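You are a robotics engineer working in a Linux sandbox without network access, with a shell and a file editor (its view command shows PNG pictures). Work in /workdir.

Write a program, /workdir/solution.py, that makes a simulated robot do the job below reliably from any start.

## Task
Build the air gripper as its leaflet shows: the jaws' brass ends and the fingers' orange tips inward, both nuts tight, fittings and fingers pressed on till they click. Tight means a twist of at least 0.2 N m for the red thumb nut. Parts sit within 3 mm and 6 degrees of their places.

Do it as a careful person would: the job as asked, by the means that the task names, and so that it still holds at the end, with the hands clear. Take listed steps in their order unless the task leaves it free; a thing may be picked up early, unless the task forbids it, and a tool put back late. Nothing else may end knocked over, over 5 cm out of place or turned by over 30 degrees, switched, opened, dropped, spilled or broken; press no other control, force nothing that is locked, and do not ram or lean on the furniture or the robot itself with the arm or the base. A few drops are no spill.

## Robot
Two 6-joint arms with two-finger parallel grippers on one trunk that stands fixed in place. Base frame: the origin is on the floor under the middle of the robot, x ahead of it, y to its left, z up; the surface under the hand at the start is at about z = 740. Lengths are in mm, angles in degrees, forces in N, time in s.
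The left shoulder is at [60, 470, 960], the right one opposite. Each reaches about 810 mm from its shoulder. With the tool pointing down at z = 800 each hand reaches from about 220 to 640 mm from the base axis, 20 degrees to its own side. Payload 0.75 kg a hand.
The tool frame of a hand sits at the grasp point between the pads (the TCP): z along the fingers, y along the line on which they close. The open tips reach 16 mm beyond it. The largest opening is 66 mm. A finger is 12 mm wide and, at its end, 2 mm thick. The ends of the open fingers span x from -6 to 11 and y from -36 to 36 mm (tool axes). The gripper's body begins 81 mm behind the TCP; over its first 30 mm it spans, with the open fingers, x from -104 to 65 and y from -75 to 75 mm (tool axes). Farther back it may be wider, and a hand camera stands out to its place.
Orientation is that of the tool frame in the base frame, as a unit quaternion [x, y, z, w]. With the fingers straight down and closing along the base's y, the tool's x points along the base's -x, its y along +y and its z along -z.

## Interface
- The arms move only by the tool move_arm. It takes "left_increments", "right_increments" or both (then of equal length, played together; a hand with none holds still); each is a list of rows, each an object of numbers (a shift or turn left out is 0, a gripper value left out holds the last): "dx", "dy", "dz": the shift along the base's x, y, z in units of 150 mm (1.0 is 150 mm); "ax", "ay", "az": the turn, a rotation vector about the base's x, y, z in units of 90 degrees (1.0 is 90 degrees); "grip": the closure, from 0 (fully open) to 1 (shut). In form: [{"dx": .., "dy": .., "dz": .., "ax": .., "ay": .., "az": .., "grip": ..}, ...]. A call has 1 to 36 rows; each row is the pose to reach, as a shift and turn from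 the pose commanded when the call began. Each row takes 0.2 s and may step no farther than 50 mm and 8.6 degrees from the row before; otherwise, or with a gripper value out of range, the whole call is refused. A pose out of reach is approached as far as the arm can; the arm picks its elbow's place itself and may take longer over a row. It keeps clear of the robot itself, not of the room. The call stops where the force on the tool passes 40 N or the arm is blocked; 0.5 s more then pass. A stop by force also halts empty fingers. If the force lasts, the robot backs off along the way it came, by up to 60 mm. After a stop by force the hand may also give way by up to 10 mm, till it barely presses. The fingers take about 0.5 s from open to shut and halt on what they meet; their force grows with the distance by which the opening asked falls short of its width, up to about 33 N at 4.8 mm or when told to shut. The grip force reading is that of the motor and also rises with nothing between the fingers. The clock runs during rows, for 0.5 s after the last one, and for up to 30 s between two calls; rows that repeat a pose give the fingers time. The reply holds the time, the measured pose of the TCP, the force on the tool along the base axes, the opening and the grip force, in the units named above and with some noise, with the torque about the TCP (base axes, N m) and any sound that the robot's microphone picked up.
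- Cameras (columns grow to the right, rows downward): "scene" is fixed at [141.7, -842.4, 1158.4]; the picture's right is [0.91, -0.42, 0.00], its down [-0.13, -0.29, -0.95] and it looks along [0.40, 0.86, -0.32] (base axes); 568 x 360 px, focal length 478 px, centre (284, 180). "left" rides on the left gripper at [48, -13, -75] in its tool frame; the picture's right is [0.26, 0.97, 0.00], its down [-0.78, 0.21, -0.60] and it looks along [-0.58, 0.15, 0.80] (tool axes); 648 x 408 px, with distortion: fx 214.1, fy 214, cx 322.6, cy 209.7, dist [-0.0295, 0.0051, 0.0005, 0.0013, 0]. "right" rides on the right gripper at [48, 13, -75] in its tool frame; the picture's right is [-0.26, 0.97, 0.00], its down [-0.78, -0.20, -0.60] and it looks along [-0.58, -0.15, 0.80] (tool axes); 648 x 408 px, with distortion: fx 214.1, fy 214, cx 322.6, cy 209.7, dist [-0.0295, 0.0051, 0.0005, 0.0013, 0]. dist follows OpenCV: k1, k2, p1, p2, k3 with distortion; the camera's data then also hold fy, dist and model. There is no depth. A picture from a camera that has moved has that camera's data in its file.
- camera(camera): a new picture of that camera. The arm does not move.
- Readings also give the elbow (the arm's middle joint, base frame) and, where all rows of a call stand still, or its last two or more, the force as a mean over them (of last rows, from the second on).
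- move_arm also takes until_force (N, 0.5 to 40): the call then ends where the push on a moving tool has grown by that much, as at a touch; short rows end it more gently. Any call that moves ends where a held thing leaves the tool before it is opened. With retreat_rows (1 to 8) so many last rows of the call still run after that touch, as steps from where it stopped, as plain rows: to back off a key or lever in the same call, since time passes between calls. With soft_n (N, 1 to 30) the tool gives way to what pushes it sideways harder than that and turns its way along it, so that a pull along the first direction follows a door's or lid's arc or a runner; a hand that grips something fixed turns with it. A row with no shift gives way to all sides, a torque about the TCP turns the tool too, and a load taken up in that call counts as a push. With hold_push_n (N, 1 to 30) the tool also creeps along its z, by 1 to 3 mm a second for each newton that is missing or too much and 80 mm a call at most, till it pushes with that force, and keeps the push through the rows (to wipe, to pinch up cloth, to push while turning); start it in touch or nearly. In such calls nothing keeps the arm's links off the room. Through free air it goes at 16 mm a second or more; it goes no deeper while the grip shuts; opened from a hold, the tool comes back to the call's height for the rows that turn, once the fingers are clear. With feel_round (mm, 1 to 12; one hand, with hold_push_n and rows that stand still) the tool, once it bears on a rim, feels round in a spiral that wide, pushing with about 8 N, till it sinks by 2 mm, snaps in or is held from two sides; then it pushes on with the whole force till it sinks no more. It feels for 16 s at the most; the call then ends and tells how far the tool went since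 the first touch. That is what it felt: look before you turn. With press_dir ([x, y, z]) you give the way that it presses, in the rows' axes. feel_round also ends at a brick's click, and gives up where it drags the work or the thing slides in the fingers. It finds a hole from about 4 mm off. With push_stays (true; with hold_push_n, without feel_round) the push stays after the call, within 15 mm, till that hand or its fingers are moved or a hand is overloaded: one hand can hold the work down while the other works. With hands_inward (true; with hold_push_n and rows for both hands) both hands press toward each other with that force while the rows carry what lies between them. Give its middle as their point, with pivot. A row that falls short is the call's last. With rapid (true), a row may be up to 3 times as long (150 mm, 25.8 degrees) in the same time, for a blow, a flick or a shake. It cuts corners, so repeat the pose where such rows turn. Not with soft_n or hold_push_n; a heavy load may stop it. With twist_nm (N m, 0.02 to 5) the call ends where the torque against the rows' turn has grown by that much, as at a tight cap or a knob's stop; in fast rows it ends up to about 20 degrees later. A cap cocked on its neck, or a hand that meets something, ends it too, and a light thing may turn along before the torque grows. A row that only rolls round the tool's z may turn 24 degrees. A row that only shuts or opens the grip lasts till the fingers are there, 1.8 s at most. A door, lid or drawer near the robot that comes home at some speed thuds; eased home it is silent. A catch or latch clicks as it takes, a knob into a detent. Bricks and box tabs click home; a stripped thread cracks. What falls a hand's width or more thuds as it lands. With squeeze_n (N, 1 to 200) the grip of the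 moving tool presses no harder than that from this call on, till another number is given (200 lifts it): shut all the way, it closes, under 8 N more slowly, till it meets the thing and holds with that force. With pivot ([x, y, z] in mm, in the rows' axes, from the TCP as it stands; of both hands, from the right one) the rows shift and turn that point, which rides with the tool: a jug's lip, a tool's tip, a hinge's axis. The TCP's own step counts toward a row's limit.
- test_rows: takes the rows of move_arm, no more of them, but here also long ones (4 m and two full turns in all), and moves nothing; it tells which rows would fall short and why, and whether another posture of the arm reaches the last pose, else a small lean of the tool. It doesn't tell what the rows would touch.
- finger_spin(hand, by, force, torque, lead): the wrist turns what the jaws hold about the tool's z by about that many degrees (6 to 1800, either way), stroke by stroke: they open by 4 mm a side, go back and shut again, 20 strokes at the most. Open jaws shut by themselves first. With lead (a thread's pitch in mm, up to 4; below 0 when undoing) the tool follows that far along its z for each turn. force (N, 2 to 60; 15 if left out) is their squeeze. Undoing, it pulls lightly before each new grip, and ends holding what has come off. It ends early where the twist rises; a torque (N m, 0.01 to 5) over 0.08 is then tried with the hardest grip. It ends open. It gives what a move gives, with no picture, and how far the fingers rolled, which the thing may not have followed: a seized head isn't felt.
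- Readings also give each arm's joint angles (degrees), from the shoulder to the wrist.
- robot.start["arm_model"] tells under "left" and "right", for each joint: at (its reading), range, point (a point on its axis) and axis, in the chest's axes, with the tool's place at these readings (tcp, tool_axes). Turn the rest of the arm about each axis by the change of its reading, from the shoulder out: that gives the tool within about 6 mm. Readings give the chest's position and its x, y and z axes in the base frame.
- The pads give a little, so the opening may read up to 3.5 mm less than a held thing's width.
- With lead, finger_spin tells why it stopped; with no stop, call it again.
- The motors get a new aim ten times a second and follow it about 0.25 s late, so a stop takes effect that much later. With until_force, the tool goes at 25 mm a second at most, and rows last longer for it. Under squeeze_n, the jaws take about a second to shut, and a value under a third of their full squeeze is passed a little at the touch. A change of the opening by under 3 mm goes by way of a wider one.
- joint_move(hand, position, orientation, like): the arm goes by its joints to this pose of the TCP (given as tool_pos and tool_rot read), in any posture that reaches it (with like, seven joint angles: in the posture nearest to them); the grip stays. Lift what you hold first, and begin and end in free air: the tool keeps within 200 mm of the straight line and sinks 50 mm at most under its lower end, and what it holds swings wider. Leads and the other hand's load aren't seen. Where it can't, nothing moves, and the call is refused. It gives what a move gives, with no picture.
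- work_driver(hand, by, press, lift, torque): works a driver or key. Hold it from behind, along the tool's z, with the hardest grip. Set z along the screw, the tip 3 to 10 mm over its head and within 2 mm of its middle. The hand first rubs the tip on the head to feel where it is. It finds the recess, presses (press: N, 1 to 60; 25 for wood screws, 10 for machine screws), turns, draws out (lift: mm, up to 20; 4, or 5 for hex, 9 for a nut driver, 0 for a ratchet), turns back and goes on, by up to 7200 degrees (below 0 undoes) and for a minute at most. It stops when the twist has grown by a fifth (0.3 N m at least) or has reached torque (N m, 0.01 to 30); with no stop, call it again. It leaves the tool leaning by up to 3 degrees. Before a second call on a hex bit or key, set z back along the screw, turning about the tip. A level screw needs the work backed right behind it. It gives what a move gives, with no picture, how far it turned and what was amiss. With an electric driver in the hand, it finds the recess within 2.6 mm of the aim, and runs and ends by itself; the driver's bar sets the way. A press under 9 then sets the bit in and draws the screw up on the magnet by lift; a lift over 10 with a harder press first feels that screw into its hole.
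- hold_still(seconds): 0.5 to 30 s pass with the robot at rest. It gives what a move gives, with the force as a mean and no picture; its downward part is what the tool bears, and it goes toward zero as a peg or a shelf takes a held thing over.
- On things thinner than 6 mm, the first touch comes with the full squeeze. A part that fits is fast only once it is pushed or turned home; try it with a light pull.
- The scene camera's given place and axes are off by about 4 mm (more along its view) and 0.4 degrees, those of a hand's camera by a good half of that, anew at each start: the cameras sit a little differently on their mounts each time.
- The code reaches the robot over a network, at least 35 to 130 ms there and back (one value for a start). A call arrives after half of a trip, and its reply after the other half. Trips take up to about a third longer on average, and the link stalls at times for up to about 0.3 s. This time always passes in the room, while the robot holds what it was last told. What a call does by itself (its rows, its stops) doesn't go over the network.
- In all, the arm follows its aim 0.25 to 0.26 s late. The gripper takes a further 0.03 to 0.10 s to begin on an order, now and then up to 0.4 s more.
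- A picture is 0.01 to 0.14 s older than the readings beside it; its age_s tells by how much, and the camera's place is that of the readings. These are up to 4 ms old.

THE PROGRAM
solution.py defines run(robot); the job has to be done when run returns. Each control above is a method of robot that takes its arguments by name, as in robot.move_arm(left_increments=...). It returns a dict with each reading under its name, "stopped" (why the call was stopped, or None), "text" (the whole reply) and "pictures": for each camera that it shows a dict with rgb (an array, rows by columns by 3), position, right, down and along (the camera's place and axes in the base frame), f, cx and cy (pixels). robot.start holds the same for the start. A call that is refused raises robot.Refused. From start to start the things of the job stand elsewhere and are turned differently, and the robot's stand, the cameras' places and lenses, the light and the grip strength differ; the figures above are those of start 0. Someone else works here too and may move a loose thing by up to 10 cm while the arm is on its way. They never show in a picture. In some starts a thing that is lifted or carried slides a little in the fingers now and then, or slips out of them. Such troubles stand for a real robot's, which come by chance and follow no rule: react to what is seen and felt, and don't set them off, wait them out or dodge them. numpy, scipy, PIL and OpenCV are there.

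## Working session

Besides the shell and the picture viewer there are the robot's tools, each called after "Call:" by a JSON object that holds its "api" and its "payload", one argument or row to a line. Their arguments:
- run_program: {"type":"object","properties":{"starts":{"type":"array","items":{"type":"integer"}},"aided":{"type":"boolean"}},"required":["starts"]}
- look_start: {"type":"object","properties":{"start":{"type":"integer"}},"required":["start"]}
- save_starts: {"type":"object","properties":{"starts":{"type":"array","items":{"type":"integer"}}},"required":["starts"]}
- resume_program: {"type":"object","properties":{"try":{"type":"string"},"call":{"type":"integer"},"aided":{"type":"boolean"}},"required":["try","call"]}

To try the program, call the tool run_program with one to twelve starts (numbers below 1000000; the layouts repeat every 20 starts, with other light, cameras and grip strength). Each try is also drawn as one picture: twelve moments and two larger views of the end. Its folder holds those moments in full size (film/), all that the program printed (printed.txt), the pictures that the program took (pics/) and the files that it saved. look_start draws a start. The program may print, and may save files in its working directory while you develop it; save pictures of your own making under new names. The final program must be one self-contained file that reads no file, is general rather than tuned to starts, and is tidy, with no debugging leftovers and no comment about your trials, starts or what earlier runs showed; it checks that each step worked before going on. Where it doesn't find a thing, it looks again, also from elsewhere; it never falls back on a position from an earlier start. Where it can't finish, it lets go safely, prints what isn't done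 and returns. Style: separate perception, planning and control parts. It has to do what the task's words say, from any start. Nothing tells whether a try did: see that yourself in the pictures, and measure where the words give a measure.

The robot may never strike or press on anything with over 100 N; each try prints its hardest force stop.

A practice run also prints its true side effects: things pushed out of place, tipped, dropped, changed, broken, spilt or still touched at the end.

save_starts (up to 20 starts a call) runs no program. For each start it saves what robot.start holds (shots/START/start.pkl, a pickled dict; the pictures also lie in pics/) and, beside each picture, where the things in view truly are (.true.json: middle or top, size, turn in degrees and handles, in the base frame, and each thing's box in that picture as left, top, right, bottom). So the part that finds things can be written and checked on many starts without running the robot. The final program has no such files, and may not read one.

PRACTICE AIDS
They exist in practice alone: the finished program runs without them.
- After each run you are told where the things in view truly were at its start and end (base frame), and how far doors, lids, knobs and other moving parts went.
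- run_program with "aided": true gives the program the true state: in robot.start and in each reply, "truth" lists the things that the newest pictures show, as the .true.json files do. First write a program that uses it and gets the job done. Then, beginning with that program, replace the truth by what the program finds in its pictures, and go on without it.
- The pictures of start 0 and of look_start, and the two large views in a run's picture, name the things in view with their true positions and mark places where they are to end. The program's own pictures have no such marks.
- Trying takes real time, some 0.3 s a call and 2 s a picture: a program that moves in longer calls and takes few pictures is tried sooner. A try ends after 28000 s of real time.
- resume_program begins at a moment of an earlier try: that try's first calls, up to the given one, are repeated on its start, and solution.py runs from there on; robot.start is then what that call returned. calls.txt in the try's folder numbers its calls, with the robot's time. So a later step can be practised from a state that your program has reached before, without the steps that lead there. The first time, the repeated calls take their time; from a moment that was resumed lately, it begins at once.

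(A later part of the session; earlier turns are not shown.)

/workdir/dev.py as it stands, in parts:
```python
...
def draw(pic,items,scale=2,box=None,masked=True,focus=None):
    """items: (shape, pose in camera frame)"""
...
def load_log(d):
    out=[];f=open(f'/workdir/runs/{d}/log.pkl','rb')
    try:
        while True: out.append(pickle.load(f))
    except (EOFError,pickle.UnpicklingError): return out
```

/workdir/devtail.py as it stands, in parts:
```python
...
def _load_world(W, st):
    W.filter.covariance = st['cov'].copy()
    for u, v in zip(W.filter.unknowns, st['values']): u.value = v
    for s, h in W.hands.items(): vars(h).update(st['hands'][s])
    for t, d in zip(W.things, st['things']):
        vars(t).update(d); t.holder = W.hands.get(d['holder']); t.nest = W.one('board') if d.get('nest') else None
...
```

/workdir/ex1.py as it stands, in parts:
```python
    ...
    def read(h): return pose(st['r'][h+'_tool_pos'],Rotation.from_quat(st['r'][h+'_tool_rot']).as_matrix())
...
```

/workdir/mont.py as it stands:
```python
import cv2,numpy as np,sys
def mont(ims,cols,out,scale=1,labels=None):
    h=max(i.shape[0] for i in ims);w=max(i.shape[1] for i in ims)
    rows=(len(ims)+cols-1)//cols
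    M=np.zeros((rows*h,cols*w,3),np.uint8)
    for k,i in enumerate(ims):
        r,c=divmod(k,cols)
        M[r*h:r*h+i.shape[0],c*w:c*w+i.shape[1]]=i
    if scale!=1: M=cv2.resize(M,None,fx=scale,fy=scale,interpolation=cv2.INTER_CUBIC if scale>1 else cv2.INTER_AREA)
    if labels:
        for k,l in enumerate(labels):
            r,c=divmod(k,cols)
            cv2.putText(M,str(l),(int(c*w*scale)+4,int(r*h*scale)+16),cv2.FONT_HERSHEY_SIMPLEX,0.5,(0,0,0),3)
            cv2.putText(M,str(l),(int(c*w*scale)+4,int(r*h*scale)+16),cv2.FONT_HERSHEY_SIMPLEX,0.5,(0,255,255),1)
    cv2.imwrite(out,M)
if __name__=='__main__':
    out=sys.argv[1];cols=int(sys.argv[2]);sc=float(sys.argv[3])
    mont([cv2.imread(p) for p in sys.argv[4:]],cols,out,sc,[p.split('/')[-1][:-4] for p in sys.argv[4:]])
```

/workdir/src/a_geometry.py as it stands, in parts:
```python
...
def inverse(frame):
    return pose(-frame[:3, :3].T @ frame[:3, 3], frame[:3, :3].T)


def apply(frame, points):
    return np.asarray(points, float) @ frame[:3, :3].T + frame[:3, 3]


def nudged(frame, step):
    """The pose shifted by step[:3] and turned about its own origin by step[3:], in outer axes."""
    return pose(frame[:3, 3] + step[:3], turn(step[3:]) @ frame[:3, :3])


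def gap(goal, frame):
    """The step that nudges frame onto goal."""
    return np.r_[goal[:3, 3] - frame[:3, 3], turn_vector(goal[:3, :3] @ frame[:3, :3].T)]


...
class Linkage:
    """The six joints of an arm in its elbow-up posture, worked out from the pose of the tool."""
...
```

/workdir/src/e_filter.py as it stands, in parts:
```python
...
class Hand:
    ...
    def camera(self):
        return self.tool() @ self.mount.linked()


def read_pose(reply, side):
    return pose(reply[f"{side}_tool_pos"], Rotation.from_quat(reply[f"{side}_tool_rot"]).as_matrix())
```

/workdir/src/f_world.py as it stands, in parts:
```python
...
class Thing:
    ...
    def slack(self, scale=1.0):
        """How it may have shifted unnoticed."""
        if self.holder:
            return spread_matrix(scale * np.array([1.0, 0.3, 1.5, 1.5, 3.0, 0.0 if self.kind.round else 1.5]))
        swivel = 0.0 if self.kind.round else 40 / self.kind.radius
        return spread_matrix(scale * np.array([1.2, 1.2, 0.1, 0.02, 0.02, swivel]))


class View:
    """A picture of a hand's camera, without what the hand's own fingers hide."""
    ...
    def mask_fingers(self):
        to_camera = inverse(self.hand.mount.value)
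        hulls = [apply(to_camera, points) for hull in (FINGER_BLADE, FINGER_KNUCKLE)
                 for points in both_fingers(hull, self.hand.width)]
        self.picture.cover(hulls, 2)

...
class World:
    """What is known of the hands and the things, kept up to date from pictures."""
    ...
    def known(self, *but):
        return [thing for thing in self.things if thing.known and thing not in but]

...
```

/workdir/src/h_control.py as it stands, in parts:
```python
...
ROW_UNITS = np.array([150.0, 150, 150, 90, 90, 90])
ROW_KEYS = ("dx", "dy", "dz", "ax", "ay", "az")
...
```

View /workdir/runs/010_start0/film.png

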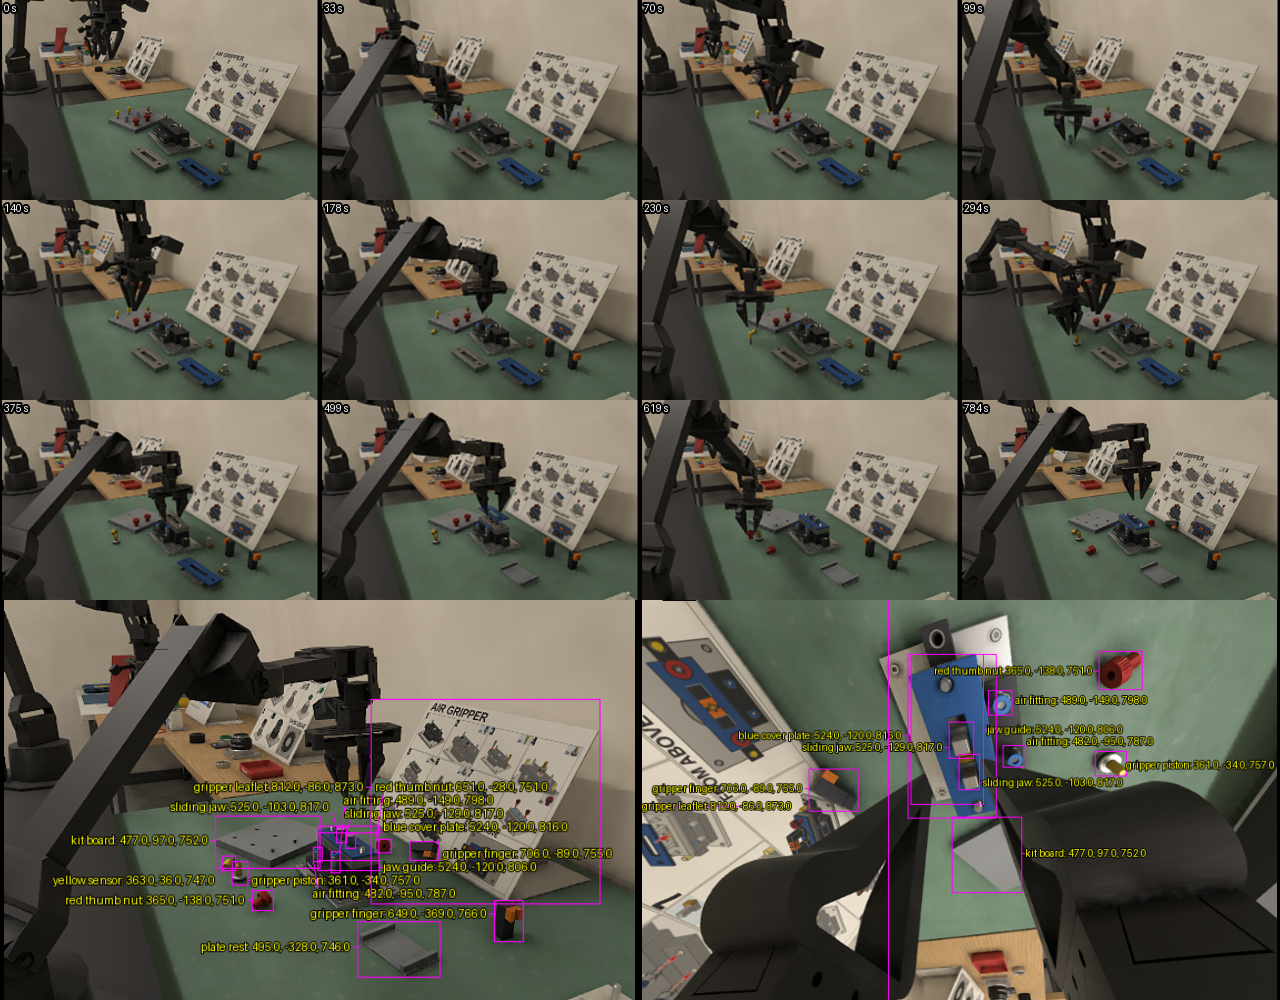

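```bash
cd /workdir && cat runs/010_start0/notes.txt | cut -c1-330 | sed 's/  */ /g' | tail -n +91 | grep -v "CKPT\|over, off\|closed\|at take\|lifted\|\] off" | head -90
```

```text
[251 532s] look left nut 0.38 est-true [ 3.1 -1.4 0.4] z [740.0, 767.0] tilt 0/0; fitting MISS est-true [2.7 0.7 1. ] z [771.0, 803.0] tilt 0/0
[251 532s] PLAN nut right lean 8 yaw -120 seat 26
[254 542s] look right nut 0.51 est-true [ 3.3 -1.4 0.5] z [740.0, 767.0] tilt 0/0; fitting MISS est-true [2.7 0.7 1. ] z [771.0, 803.0] tilt 0/0
[260 551s] look right nut(held) 0.61 est-true [ 1.8 1.1 -0.4] z [838.0, 866.0] tilt 2/0; jaw 0.41 est-true [1. 0.5 1.1] z [802.0, 833.0] tilt 0/0
[260 551s] in hand [ 0.6 -0. -0.9 0. -0.2 0. ]
[261 553s] rim, off [ -0.1 -4.1 -21.2 -0.8 0.4 -0.3] [15.1 13.3 0.1]
[262 553s] look right nut(held) 0.61 est-true [ -0.5 -1.2 -14. ] z [855.0, 883.0] tilt 2/1; jaw MISS est-true [1. 0.5 1.1] z [802.0, 833.0] tilt 0/0
[262 553s] rim, off [ -0.1 -3.8 -21.7 -0.8 0.5 -0.3] [15.1 13.3 0.1]
[263 556s] rim2, off [ 0.5 1.7 -14.2 -0.1 -0.2 0. ] [14.8 12. -1.2]
[264 557s] !! move_arm stopped in row 1 (right hand): the force on the tool changed by as much as was asked; the commanded pose now lies on the row's line, as far along as the tool got
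[264 557s] in, off [ 0.6 2.4 -11.6 -0. -0. 0.2] [7.1 6.4 1.8]
[265 557s] look right nut(held) 0.59 est-true [ 2.7 0.7 -0.9] z [832.0, 860.0] tilt 2/1; jaw 0.40 est-true [1.5 0.7 1.1] z [802.0, 833.0] tilt 0/0
[266 576s] !! finger_spin the grip shut on nothing fingers rolled: 110.0 strokes: 2
[266 576s] spun, off [ 6.7 -4.7 -8.8 -14.7 -15.8 160.5] [4. 4.1 1. ] 0.0
[267 576s] look right nut(held) MISS est-true [ 23.6 -104.3 73.8] z [756.0, 783.0] tilt 0/15; jaw MISS est-true [0.5 0.7 1.1] z [802.0, 833.0] tilt 0/0
[268 578s] opened [-0.1 -0.1 -1.1 0. 0.1 0.1] [9. 8.5 1.8]
[270 580s] look right nut MISS est-true [ 28.2 -112.2 64.3] z [756.0, 783.0] tilt 0/0; jaw 0.52 est-true [2.6 0.6 1. ] z [802.0, 833.0] tilt 0/0
[270 580s] NOT SEEN nut
[270 580s] PLAN nut left lean 10 yaw 129 [330. -50.] 11
[273 591s] look left nut 0.51 est-true [0.6 0.5 0.7] z [756.0, 783.0] tilt 0/0; sensor MISS est-true [164.1 -73.4 41.8] z [737.0, 756.0] tilt 90/0
[279 600s] look left nut(held) 0.50 est-true [ 1.7 -1. 0.6] z [757.0, 784.0] tilt 1/1; fitting MISS est-true [1.9 0.5 1. ] z [771.0, 803.0] tilt 0/0
[279 600s] in hand [ 0.7 -0.2 0.1 0.1 -0.5 0. ]
[280 603s] down, off [-0. 1.4 -0.6 0.6 -0.1 0.1] [-7.6 12.9 6.5]
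[281 604s] opened [ 0.2 1.7 -4.5 0.4 0.3 -0.1] [-5.2 11.6 2.7]
[283 605s] look left nut 0.48 est-true [ 2.3 -1.5 0.4] z [740.0, 767.0] tilt 0/0; fitting MISS est-true [1.9 0.5 1. ] z [771.0, 803.0] tilt 0/0
[283 605s] PLAN nut right lean 0 yaw -120 seat 0
[286 614s] look right nut 0.41 est-true [ 2.5 -1.3 0.5] z [740.0, 767.0] tilt 0/0; fitting MISS est-true [1.9 0.5 1. ] z [771.0, 803.0] tilt 0/0
[292 623s] look right nut(held) 0.58 est-true [3. 0.6 0.1] z [846.0, 873.0] tilt 0/0; jaw 0.52 est-true [3. 0.4 1.3] z [802.0, 833.0] tilt 0/0
[292 623s] in hand [ 2.5 0.1 0.5 -0.2 0.1 -0. ]
[293 626s] rim, off [ 1.5 -1.9 -14.6 -0.2 0. -0.4] [2.3 1.6 3. ]
[294 626s] look right nut(held) 0.59 est-true [3.7 0.7 0.3] z [835.0, 862.0] tilt 0/0; jaw 0.47 est-true [3.1 0.5 1.3] z [802.0, 833.0] tilt 0/0
[294 626s] rim, off [ 1.5 -1.8 -14.9 -0.2 0. -0.4] [2.3 1.6 3. ]
[295 628s] rim2, off [ -0.7 -1. -12.6 -0.2 0.3 0.1] [1.3 1.8 2.9]
[296 630s] !! move_arm stopped in row 3 (right hand): the force on the tool changed by as much as was asked; the commanded pose now lies on the row's line, as far along as the tool got
[296 630s] in, off [ 0.7 0. -7.1 0.1 -0.1 0.1] [-8.6 -4.3 -2.4]
[297 630s] look right nut(held) 0.60 est-true [2.8 0.5 0.2] z [827.0, 854.0] tilt 0/0; jaw 0.38 est-true [3.3 0.5 1.3] z [802.0, 833.0] tilt 0/0
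[298 687s] !! finger_spin the grip shut on nothing fingers rolled: 150.0 strokes: 2
[298 687s] spun, off [ 1.1 3.3 9.3 1.3 -0.2 44.4] [1.5 1.6 1. ] 0.0
[299 687s] look right nut(held) MISS est-true [161.5 -36.5 73.6] z [732.0, 770.0] tilt 72/1; jaw MISS est-true [ 3.2 -8.5 1.3] z [802.0, 833.0] tilt 0/0
[300 689s] opened [ 0.2 0.1 0. -0.1 -0. -0.1] [-11.8 -8.1 -0.6]
[302 690s] look right nut MISS est-true [163.1 -35.2 82.4] z [732.0, 770.0] tilt 72/0; jaw MISS est-true [ 3.3 -8.5 1.3] z [802.0, 833.0] tilt 0/0
[302 690s] NOT SEEN nut
[302 690s] PLAN finger right lean 16 yaw -95 seat 38
[304 697s] look right finger 0.56 est-true [ 2.4 1.5 -0.2] z [740.0, 792.0] tilt 0/0; finger 0.67 est-true [ 2. 1. -0.4] z [740.0, 792.0] tilt 0/0
[310 712s] look right finger(held) MISS est-true [-103.1 162.6 189.5] z [740.0, 792.0] tilt 0/1; nut MISS est-true [-123.8 -37.2 82.3] z [729.0, 773.0] tilt 72/0
[310 712s] NOT SEEN finger
[310 712s] in hand [ 7.7 0. 21.8 -0. 1.4 0. ]
[311 720s] rim, off [ 2.2 6.3 -17.8 0.5 -0.2 0.6] [2.8 1.6 3.7]
[312 720s] look right finger(held) MISS est-true [-112.7 162.3 97.7] z [740.0, 792.0] tilt 0/1; nut MISS est-true [-123.8 -37.2 82.3] z [729.0, 773.0] tilt 72/0
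[312 720s] NOT SEEN finger
[312 720s] rim, off [ 3.2 6.8 -17.1 0.8 -0.5 0.4] [2.8 1.6 3.7]
[313 723s] rim2, off [ 0.5 1. -13.8 0.2 -0.7 0.2] [-14.4 -9.4 -1.6]
[314 724s] !! move_arm stopped in row 3 (right hand): the force on the tool changed by as much as was asked; the commanded pose now lies on the row's line, as far along as the tool got
[314 724s] in, off [ 1.3 0.7 -9.1 0. -0.8 -0.2] [-8. -5.3 -3. ]
[315 724s] look right finger(held) MISS est-true [-111.2 168.7 89.7] z [740.0, 792.0] tilt 0/1; nut MISS est-true [-123.8 -37.2 82.3] z [729.0, 773.0] tilt 72/0
[316 729s] pushed, off [-1.5 0.2 16.3 -0.6 0.7 0.5] [3.7 2.7 2.1]
[317 730s] opened [-0.2 0.9 -0.5 0.2 0.1 0. ] [1.4 1.5 0.5]
[319 732s] look right finger MISS est-true [-109. 169.7 80.6] z [740.0, 792.0] tilt 0/0; nut MISS est-true [-123.8 -37.2 82.3] z [729.0, 773.0] tilt 72/0
[319 732s] NOT SEEN finger
[319 732s] PLAN finger right lean 10 yaw -175 [ 400. -240.] 12
[321 739s] look right finger 0.64 est-true [ 2.9 1.9 -0.4] z [740.0, 792.0] tilt 0/0; sensor MISS est-true [ 165.6 -237.4 42. ] z [737.0, 756.0] tilt 90/0
[327 749s] look right finger(held) 0.66 est-true [ 2.4 -0.5 1.9] z [764.0, 817.0] tilt 2/2; fitting MISS est-true [ 1.6 2.5 -9.3] z [782.0, 814.0] tilt 0/0
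[327 749s] in hand [-1.5 -0.7 -0.1 1. -0.3 -0.2]
[328 752s] down, off [-0.5 -2.3 -2.1 -0.6 0.3 0.3] [-10.7 -6.7 17.2]
[329 754s] opened [ 0.1 0.2 -0. 0. 0. 0. ] [1.4 0.8 1.4]
[331 756s] look right finger 0.60 est-true [ 3.3 0.2 -0. ] z [740.0, 792.0] tilt 0/0; fitting MISS est-true [ 1.6 2.5 -9.3] z [782.0, 814.0] tilt 0/0
[331 756s] PLAN finger right lean 0 yaw -60 seat 10
[333 761s] look right finger 0.52 est-true [3.3 0.6 0. ] z [740.0, 792.0] tilt 0/0; fitting MISS est-true [ 1.6 2.5 -9.3] z [782.0, 814.0] tilt 0/0
[339 771s] look right finger(held) 0.52 est-true [3.8 1.3 0.1] z [847.0, 899.0] tilt 1/1; finger MISS est-true [ 2. 31.7 -26.4] z [847.0, 899.0] tilt 1/0
[339 771s] in hand [-0.6 -0.1 -0.7 0.2 0.3 0.3]
[340 774s] rim, off [ 1.4 -1.5 -17.9 0.4 -0.3 -0.1] [20.1 14.5 -0.2]
[341 774s] look right finger(held) 0.53 est-true [ 3. 1.2 -0.1] z [838.0, 891.0] tilt 1/1; finger MISS est-true [ 4. 30.7 -18.4] z [838.0, 891.0] tilt 1/0
[341 774s] rim, off [ 1.1 -1.2 -18.1 0.6 -0.4 0. ] [20.1 14.5 -0.2]
[342 776s] rim2, off [ -0. -0.1 -15.3 -0.2 -0. 0.1] [20.2 13.7 0.1]
[343 777s] !! move_arm stopped in row 2 (right hand): the force on the tool changed by as much as was asked; the commanded pose now lies on the row's line, as far along as the tool got
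[343 777s] in, off [ 1.7 1.2 -13.8 -0.1 -0.1 0.1] [-7.8 -4.5 -1.5]
[344 777s] look right finger(held) 0.55 est-true [2.6 0.6 0.5] z [834.0, 886.0] tilt 0/0; finger MISS est-true [ 4. 32.7 -13.4] z [834.0, 886.0] tilt 0/0
[345 780s] !! move_arm stopped in row 6 (right hand): the force on the tool changed by as much as was asked; the commanded pose now lies on the row's line, as far along as the tool got
[345 780s] pushed, off [ -1.2 -0.2 -12.8 -0.8 0.6 -0. ] [4.1 2.4 0.1]
[346 782s] opened [-0.3 -0.3 0.9 -0.2 0.1 0. ] [-12.9 -9. -3. ]
[348 784s] look right finger MISS est-true [-177.8 -46.8 91.8] z [731.0, 779.0] tilt 75/0; finger MISS est-true [-178. -16.3 91.6] z [731.0, 779.0] tilt 75/0
[348 784s] NOT SEEN finger
[348 784s] END real 658 cpu 74
```

```bash
cd /workdir && cat > t9.py <<'E'
from dev import *
for run in sys.argv[1:]:
    L=load_log(run);st=L[0][2];lk={s:Linkage(st,s) for s in('left','right')};prev={s:None for s in lk};pt=0
    print(lk['right'].upper_arm,lk['right'].forearm,lk['right'].hand,st['arm_model']['right']['range'])
    for name,kw,r,n in L[1:]:
        for s in lk:
            rows=kw.get(s+'_increments')
            if rows and prev[s] and s=='right':
                r0=read_pose(prev[s],s);r1=read_pose(r,s);path=[nudged(r0,np.array([row.get(k,0) for k in ROW_KEYS])*ROW_UNITS) for row in rows]
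                sl=[lk[s].slack(p) for p in path]
                if len(rows)>6 or min(sl)<20: print(n,len(rows),'slack min/end/read',round(min(sl)),round(sl[-1]),round(lk[s].slack(r1)),'err',gap(path[-1],r1).round(0),'joints',np.delete(r[s+'_joint angles'],2).round(),'F',np.round(r[s+'_ft_force']))
            prev[s]=r
E
python3 t9.py 009_start0 010_start0 | sed 's/  */ /g;s/\.\([] ]\)/\1/g' | cut -c1-150
```

```text
305.82009417302845 300.0873372869971 199.72693859367098 [[-175.0, 175.0], [-104.0, 70.0], [0.0, 0.0], [2.0, 178.0], [-175.0, 175.0], [-105.0, 126.0], 
5 9 slack min/end/read 68 79 78 err [-0 -0 1 -0 -0 0] joints [43 31 70 -0 80 43] F [2 1 3]
7 8 slack min/end/read 93 181 181 err [ 1 -1 -1 0 0 0] joints [ 26 8 102 -0 70 28] F [2 1 4]
9 13 slack min/end/read 15 18 21 err [ 2 5 7 1 -1 -0] joints [56 61 41 -1 60 5] F [-7 -9 3]
11 2 slack min/end/read 16 16 15 err [ 2 -2 1 0 -0 -0] joints [56 64 36 -2 62 6] F [-11 -17 1]
12 5 slack min/end/read 16 18 18 err [-2 -0 -3 -0 0 0] joints [56 64 39 -2 58 6] F [-1 1 3]
13 1 slack min/end/read 18 18 18 err [ 0 0 1 -0 -0 0] joints [56 64 39 -2 58 6] F [2 4 3]
14 1 slack min/end/read 18 18 18 err [ 2 5 22 2 -1 0] joints [56 64 39 -2 58 6] F [13 19 -7]
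15 4 slack min/end/read 17 17 16 err [ 1 1 3 0 -0 0] joints [56 63 38 -2 61 6] F [ 2 4 -6]
16 14 slack min/end/read 13 106 104 err [ -5 -6 -30 -1 2 -0] joints [43 38 79 -8 45 19] F [2 1 3]
22 8 slack min/end/read 101 101 101 err [0 0 1 0 0 0] joints [42 42 78 -6 43 18] F [0 2 4]
27 13 slack min/end/read 95 245 230 err [ -7 -6 -26 -1 3 -0] joints [ 28 -9 114 -1 76 30] F [1 2 5]
42 13 slack min/end/read 98 103 106 err [-0 4 2 0 -0 0] joints [57 41 80 0 62 -1] F [-3 -3 3]
49 12 slack min/end/read 58 63 61 err [ -3 -8 -17 -0 2 -0] joints [37 46 63 -1 73 24] F [-3 -2 2]
55 8 slack min/end/read 64 64 63 err [-1 -0 2 0 0 1] joints [37 48 64 1 70 24] F [ 0 -2 9]
60 13 slack min/end/read 56 247 236 err [ -3 -7 -24 -1 3 -0] joints [ 28 -10 116 -0 74 30] F [1 0 4]
75 13 slack min/end/read 168 174 173 err [-2 2 1 0 -0 0] joints [ 56 30 100 4 33 -5] F [ 0 -0 3]
82 14 slack min/end/read 13 22 18 err [ -4 -6 -14 -2 0 0] joints [ 38 58 40 14 69 -39] F [3 2 4]
84 2 slack min/end/read 17 17 18 err [ 2 0 4 -0 -1 -0] joints [ 39 59 39 12 69 -38] F [-11 -10 0]
87 11 slack min/end/read 21 24 27 err [ -4 -4 -31 -2 2 -0] joints [ 38 58 46 14 61 -41] F [ 7 5 11]
88 8 slack min/end/read 27 27 30 err [-0 -1 1 -2 -0 -2] joints [ 38 58 47 18 60 -45] F [-13 -14 11]
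93 18 slack min/end/read 18 251 230 err [ -1 -12 -33 2 2 -1] joints [ 31 -9 115 -2 76 32] F [1 1 5]
108 13 slack min/end/read 98 103 103 err [-1 2 1 -0 -0 0] joints [57 40 79 1 64 -2] F [-0 0 3]
115 15 slack min/end/read 47 58 53 err [ -4 -6 -19 -2 0 -0] joints [ 29 46 59 1 77 -45] F [3 1 3]
120 10 slack min/end/read 65 67 67 err [-2 0 -8 -0 1 -0] joints [ 29 47 66 2 68 -45] F [-8 -6 11]
121 8 slack min/end/read 67 67 59 err [-2 -1 0 1 -1 2] joints [ 29 48 62 2 71 -43] F [ 0 -3 11]
126 17 slack min/end/read 45 250 232 err [ -6 -6 -26 2 2 -0] joints [ 29 -8 115 -2 76 31] F [1 1 4]
141 13 slack min/end/read 110 115 114 err [-1 1 -0 0 -0 0] joints [56 39 83 1 58 -2] F [1 1 4]
148 14 slack min/end/read 14 24 21 err [ -5 -6 -17 -1 2 -0] joints [37 55 41 -1 82 8] F [-0 -0 3]
150 3 slack min/end/read 19 19 21 err [2 1 3 1 0 0] joints [37 56 41 -0 82 8] F [-8 -6 1]
152 2 slack min/end/read 16 16 17 err [ 2 -2 1 -0 -0 0] joints [37 58 38 1 84 8] F [-16 -12 -0]
153 9 slack min/end/read 18 20 18 err [-2 -2 -8 -0 0 0] joints [36 59 39 0 82 8] F [1 1 7]
154 8 slack min/end/read 18 18 26 err [ 3 1 1 -1 1 -1] joints [36 57 45 0 77 6] F [15 15 4]
159 20 slack min/end/read 14 168 164 err [ -6 -1 -21 -2 -1 1] joints [ 37 32 98 2 53 -64] F [2 1 3]
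166 13 slack min/end/read 3 9 0 err [ -5 -8 -53 -1 3 -1] joints [ 37 65 13 -0 104 -52] F [-2 -1 2]
168 16 slack min/end/read 0 10 11 err [ 2 3 2 0 -0 0] joints [ 37 59 34 -0 91 -52] F [2 2 1]
170 3 slack min/end/read 9 9 9 err [ 1 4 4 0 -1 0] joints [ 37 60 31 -1 91 -52] F [-6 -6 -1]
171 12 slack min/end/read 11 15 14 err [-3 -0 -5 -0 1 -0] joints [ 37 61 36 -0 85 -52] F [2 2 4]
172 8 slack min/end/read 14 14 20 err [ 0 1 1 -1 1 -0] joints [ 36 59 40 0 81 -52] F [9 8 6]
173 1 slack min/end/read 20 20 20 err [0 0 0 0 0 0] joints [ 36 59 40 0 81 -52] F [7 8 8]
174 1 slack min/end/read 20 20 21 err [-4 9 4 1 -0 1] joints [ 36 59 41 0 81 -52] F [4 3 2]
175 4 slack min/end/read 18 18 18 err [ 9 -2 23 1 -2 -1] joints [ 35 58 39 -0 84 -52] F [ 2 4 -4]
305.82009417302845 300.0873372869971 199.72693859367098 [[-175.0, 175.0], [-104.0, 70.0], [0.0, 0.0], [2.0, 178.0], [-175.0, 175.0], [-105.0, 126.0], 
179 34 slack min/end/read 3 58 55 err [ 2 -2 9 2 -1 -1] joints [30 44 60 -8 74 10] F [14 8 -2]
180 34 slack min/end/read 56 80 78 err [ -2 -1 -17 2 1 0] joints [ 20 44 70 -11 68 70] F [-0 0 3]
181 9 slack min/end/read 78 79 79 err [ 1 -0 1 0 -0 0] joints [ 17 46 70 -11 68 85] F [-3 -0 2]
182 7 slack min/end/read 81 89 89 err [-1 0 -2 0 0 0] joints [16 46 74 -9 60 85] F [2 1 3]
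185 32 slack min/end/read 12 20 0 err [ -7 32 -104 2 -4 17] joints [ 33 59 14 7 107 -37] F [-3 -3 1]
187 33 slack min/end/read 1 17 17 err [ 1 1 0 -0 -1 -0] joints [ 36 56 39 7 83 -54] F [-4 -3 2]
189 3 slack min/end/read 15 15 16 err [ 2 2 3 1 -0 -0] joints [ 36 57 37 6 83 -54] F [-15 -10 0]
190 9 slack min/end/read 17 20 16 err [ -1 -0 -24 0 0 0] joints [ 36 57 38 6 82 -54] F [-6 -4 -2]
192 1 slack min/end/read 16 16 16 err [ 1 0 -1 0 -0 -0] joints [ 36 57 38 6 83 -54] F [-10 -8 -1]
193 4 slack min/end/read 10 10 11 err [ 1 1 15 1 -1 -0] joints [ 36 56 32 6 87 -53] F [ 0 1 -5]
195 19 slack min/end/read 5 16 0 err [ 4 -9 -118 2 1 -5] joints [28 64 15 -4 95 17] F [-7 -4 1]
197 27 slack min/end/read 1 20 22 err [ 2 -1 -4 0 1 -0] joints [27 60 42 -4 69 23] F [-4 -2 3]
198 6 slack min/end/read 17 17 17 err [ 2 1 4 0 -1 0] joints [27 64 39 -4 70 23] F [-16 -8 2]
199 1 slack min/end/read 17 17 17 err [-0 0 0 -0 0 0] joints [27 64 38 -4 70 24] F [-17 -7 2]
200 4 slack min/end/read 16 16 16 err [ 5 2 24 1 -2 -0] joints [27 63 37 -4 72 24] F [ 1 0 -7]
201 17 slack min/end/read 13 229 229 err [ -9 -2 -32 -3 2 0] joints [ 34 23 114 -1 34 5] F [1 2 3]
203 10 slack min/end/read 220 220 222 err [ 1 2 -2 0 -0 0] joints [ 34 27 112 -2 33 7] F [-8 -6 10]
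207 19 slack min/end/read 182 191 181 err [ -6 -5 -13 2 1 -1] joints [ 34 28 102 -1 53 95] F [1 2 3]
213 29 slack min/end/read 22 30 15 err [ -5 -2 -10 0 -2 0] joints [ 34 57 37 0 91 -54] F [2 2 2]
215 2 slack min/end/read 19 23 21 err [ 2 2 19 1 -2 -0] joints [ 35 54 42 -0 86 -54] F [19 13 -2]
218 9 slack min/end/read 25 27 26 err [ -2 -2 -40 -1 2 0] joints [ 35 54 45 -1 83 -53] F [-8 -6 -1]
223 11 slack min/end/read 37 145 147 err [ -3 -2 -26 -2 2 0] joints [ 16 34 93 6 54 -85] F [1 1 4]
229 13 slack min/end/read 12 19 14 err [ -8 -3 -14 0 2 0] joints [ 36 56 36 2 87 -53] F [2 1 2]
231 3 slack min/end/read 16 21 20 err [ 4 -0 19 2 -2 -0] joints [ 36 55 40 2 84 -53] F [19 13 -2]
234 11 slack min/end/read 25 27 27 err [ -3 2 -47 -1 2 -0] joints [ 36 53 45 2 80 -54] F [ 0 -0 -1]
239 18 slack min/end/read 17 251 230 err [ -5 -2 -30 3 1 -0] joints [ 29 -9 114 -2 76 31] F [ 0 -0 3]
253 13 slack min/end/read 129 134 136 err [ 1 5 4 0 -1 0] joints [56 37 89 2 49 -3] F [-4 -6 3]
259 12 slack min/end/read 4 4 1 err [ -3 -8 -14 -1 1 -0] joints [40 67 13 1 94 -4] F [-3 -3 1]
261 2 slack min/end/read 2 5 4 err [ 1 -1 16 1 -1 -0] joints [40 62 24 1 88 -4] F [15 13 0]
263 4 slack min/end/read 4 5 6 err [ 2 0 -3 -0 -0 -0] joints [40 61 27 1 86 -4] F [15 12 -1]
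264 9 slack min/end/read 6 8 7 err [ -4 2 -43 -1 2 0] joints [40 60 28 1 86 -4] F [7 6 2]
268 1 slack min/end/read 5 5 6 err [ 0 0 1 0 0 -0] joints [ 41 62 27 1 86 159] F [9 8 2]
269 3 slack min/end/read 2 2 2 err [-1 -1 6 0 -0 0] joints [ 41 64 20 1 90 159] F [ 2 2 -2]
271 23 slack min/end/read 5 232 215 err [ -2 -2 -20 -1 -2 -0] joints [ 27 -7 111 2 81 28] F [2 1 3]
285 13 slack min/end/read 102 106 106 err [-1 0 -0 -0 -0 -0] joints [56 41 80 1 62 -2] F [0 1 3]
291 17 slack min/end/read 19 37 34 err [ -4 -8 -19 -1 2 -0] joints [32 48 49 -0 84 4] F [2 1 3]
296 8 slack min/end/read 39 42 38 err [ -2 -2 -20 -0 0 0] joints [32 48 52 -0 81 4] F [-9 -4 -2]
303 26 slack min/end/read 11 16 1 err [ 4 -8 -101 -1 -2 3] joints [ 6 65 13 17 102 -71] F [-0 -0 2]
305 24 slack min/end/read 1 15 14 err [ 3 -2 0 -0 -1 -1] joints [ 5 62 36 16 82 -82] F [-14 -1 6]
306 6 slack min/end/read 14 14 14 err [ -7 3 -14 -1 2 0] joints [ 4 63 36 17 78 -82] F [-6 -1 14]
307 1 slack min/end/read 14 14 14 err [-2 0 -6 -0 1 0] joints [ 4 62 36 17 78 -82] F [ 0 -0 18]
308 5 slack min/end/read 12 12 13 err [16 -0 46 1 -6 -0] joints [ 5 62 35 16 81 -81] F [11 0 -4]
309 20 slack min/end/read 6 24 0 err [ -9 10 -104 -0 4 0] joints [ 33 55 14 14 103 -52] F [-4 -2 -0]
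311 31 slack min/end/read 1 29 30 err [-0 5 1 0 -0 1] joints [ 33 46 48 14 79 -57] F [3 2 4]
314 8 slack min/end/read 28 34 27 err [ -0 -0 -22 -0 -0 -0] joints [ 33 48 46 15 79 -58] F [-8 -5 -3]
316 12 slack min/end/read 28 35 35 err [-2 -0 -9 -1 1 0] joints [ 33 48 50 15 73 -59] F [4 3 2]
320 22 slack min/end/read 7 24 23 err [ 1 -1 -20 3 1 -0] joints [20 58 43 -5 74 17] F [-6 -2 2]
326 13 slack min/end/read 17 226 227 err [ -8 0 -32 -3 2 0] joints [ 34 20 114 -2 38 8] F [2 1 4]
328 10 slack min/end/read 222 222 224 err [ 3 -1 -3 -0 -0 -0] joints [ 34 24 113 1 35 6] F [-11 -7 17]
332 18 slack min/end/read 183 189 181 err [ -4 -5 -12 -1 -1 0] joints [ 34 26 102 0 56 -85] F [2 2 3]
338 14 slack min/end/read 4 15 11 err [-6 -4 -2 0 1 -1] joints [ 35 55 33 -1 94 -53] F [11 8 3]
340 3 slack min/end/read 13 15 14 err [ 3 -2 10 1 -1 -0] joints [ 35 54 36 0 93 -53] F [20 14 -0]
342 2 slack min/end/read 15 16 16 err [ 0 -0 1 -0 -0 0] joints [ 35 53 38 0 91 -53] F [20 14 0]
343 9 slack min/end/read 17 20 18 err [ -1 -1 -44 -2 1 0] joints [ 35 53 40 0 90 -53] F [-8 -4 -2]
345 13 slack min/end/read 19 24 19 err [ -2 0 -38 -1 1 0] joints [ 35 52 40 0 88 -54] F [4 2 0]
346 1 slack min/end/read 19 19 19 err [ 0 0 -1 0 -0 -0] joints [ 35 53 40 0 89 -54] F [-13 -9 -3]
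347 5 slack min/end/read 10 10 10 err [ 2 1 0 0 -1 -0] joints [ 35 54 32 0 96 -53] F [-14 -9 -2]
```

```bash
cd /workdir && cat runs/010_start0/notes.txt | cut -c1-200 | sed 's/  */ /g' | grep "^\[30[2-9]"; cat >> dev.py <<'E'
exec(open('/workdir/devtail.py').read())
np.set_printoptions(precision=1,suppress=True,linewidth=170)
def load_views(d):
    out=[];f=open(f'/workdir/runs/{d}/views.pkl','rb')
    try:
        while True: out.append(pickle.load(f))
    except (EOFError,pickle.UnpicklingError): return out
def start_of(d): return pickle.load(open(f'/workdir/runs/{d}/log.pkl','rb'))[2]
def restored(d,v):
    W=World(start_of(d));_load_world(W,v['world']);view=View(v['shot'],W.hands[v['side']]);view.mask_fingers();return W,view
E
cat > vw.py <<'E'
"""vw.py run scale half-box calls... : overlay of the believed world on the pictures"""
from dev import *
run,scale,box=sys.argv[1],float(sys.argv[2]),int(sys.argv[3]);calls=list(map(int,sys.argv[4:]));ims=[];lab=[]
for v in load_views(run):
    if v['call'] in calls or -v['call'] in calls:
        W,view=restored(run,v);back=inverse(view.hand.camera().pose)
        items=[(t.kind.shape,back@t.pose) for t in W.known()] if v['call'] in calls else []
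        ims.append(draw(view.picture,items,scale,box or None,masked=False,focus=apply(inverse(view.hand.mount.value),(0,0,35))));lab.append(v['call'])
mont(ims,max(1,min(len(ims),int(1500//ims[0].shape[1]))),'v/a.png',labels=lab)
E
python3 vw.py 010_start0 2 120 304 -222 -238 -265 -297 -344
```

```text
[302 690s] look right nut MISS est-true [163.1 -35.2 82.4] z [732.0, 770.0] tilt 72/0; jaw MISS est-true [ 3.3 -8.5 1.3] z [802.0, 833.0] tilt 0/0
[302 690s] NOT SEEN nut
[302 690s] CKPT 302
[302 690s] PLAN finger right lean 16 yaw -95 seat 38
[304 697s] look right finger 0.56 est-true [ 2.4 1.5 -0.2] z [740.0, 792.0] tilt 0/0; finger 0.67 est-true [ 2. 1. -0.4] z [740.0, 792.0] tilt 0/0
[305 703s] over, off [ 5.3 -0.3 -20.9 0.2 -1. -0.6]
[306 705s] at take, off [ -8.9 1.4 -17.8 -0.9 2.7 0.2]
[307 706s] closed 0.0 25.7 [-11.4 1.5 -23.7 -1.1 3.6 0.5]
[308 708s] lifted 0.0 [-9.1 -0.4 2.9 -0.7 2.9 0.1]
```

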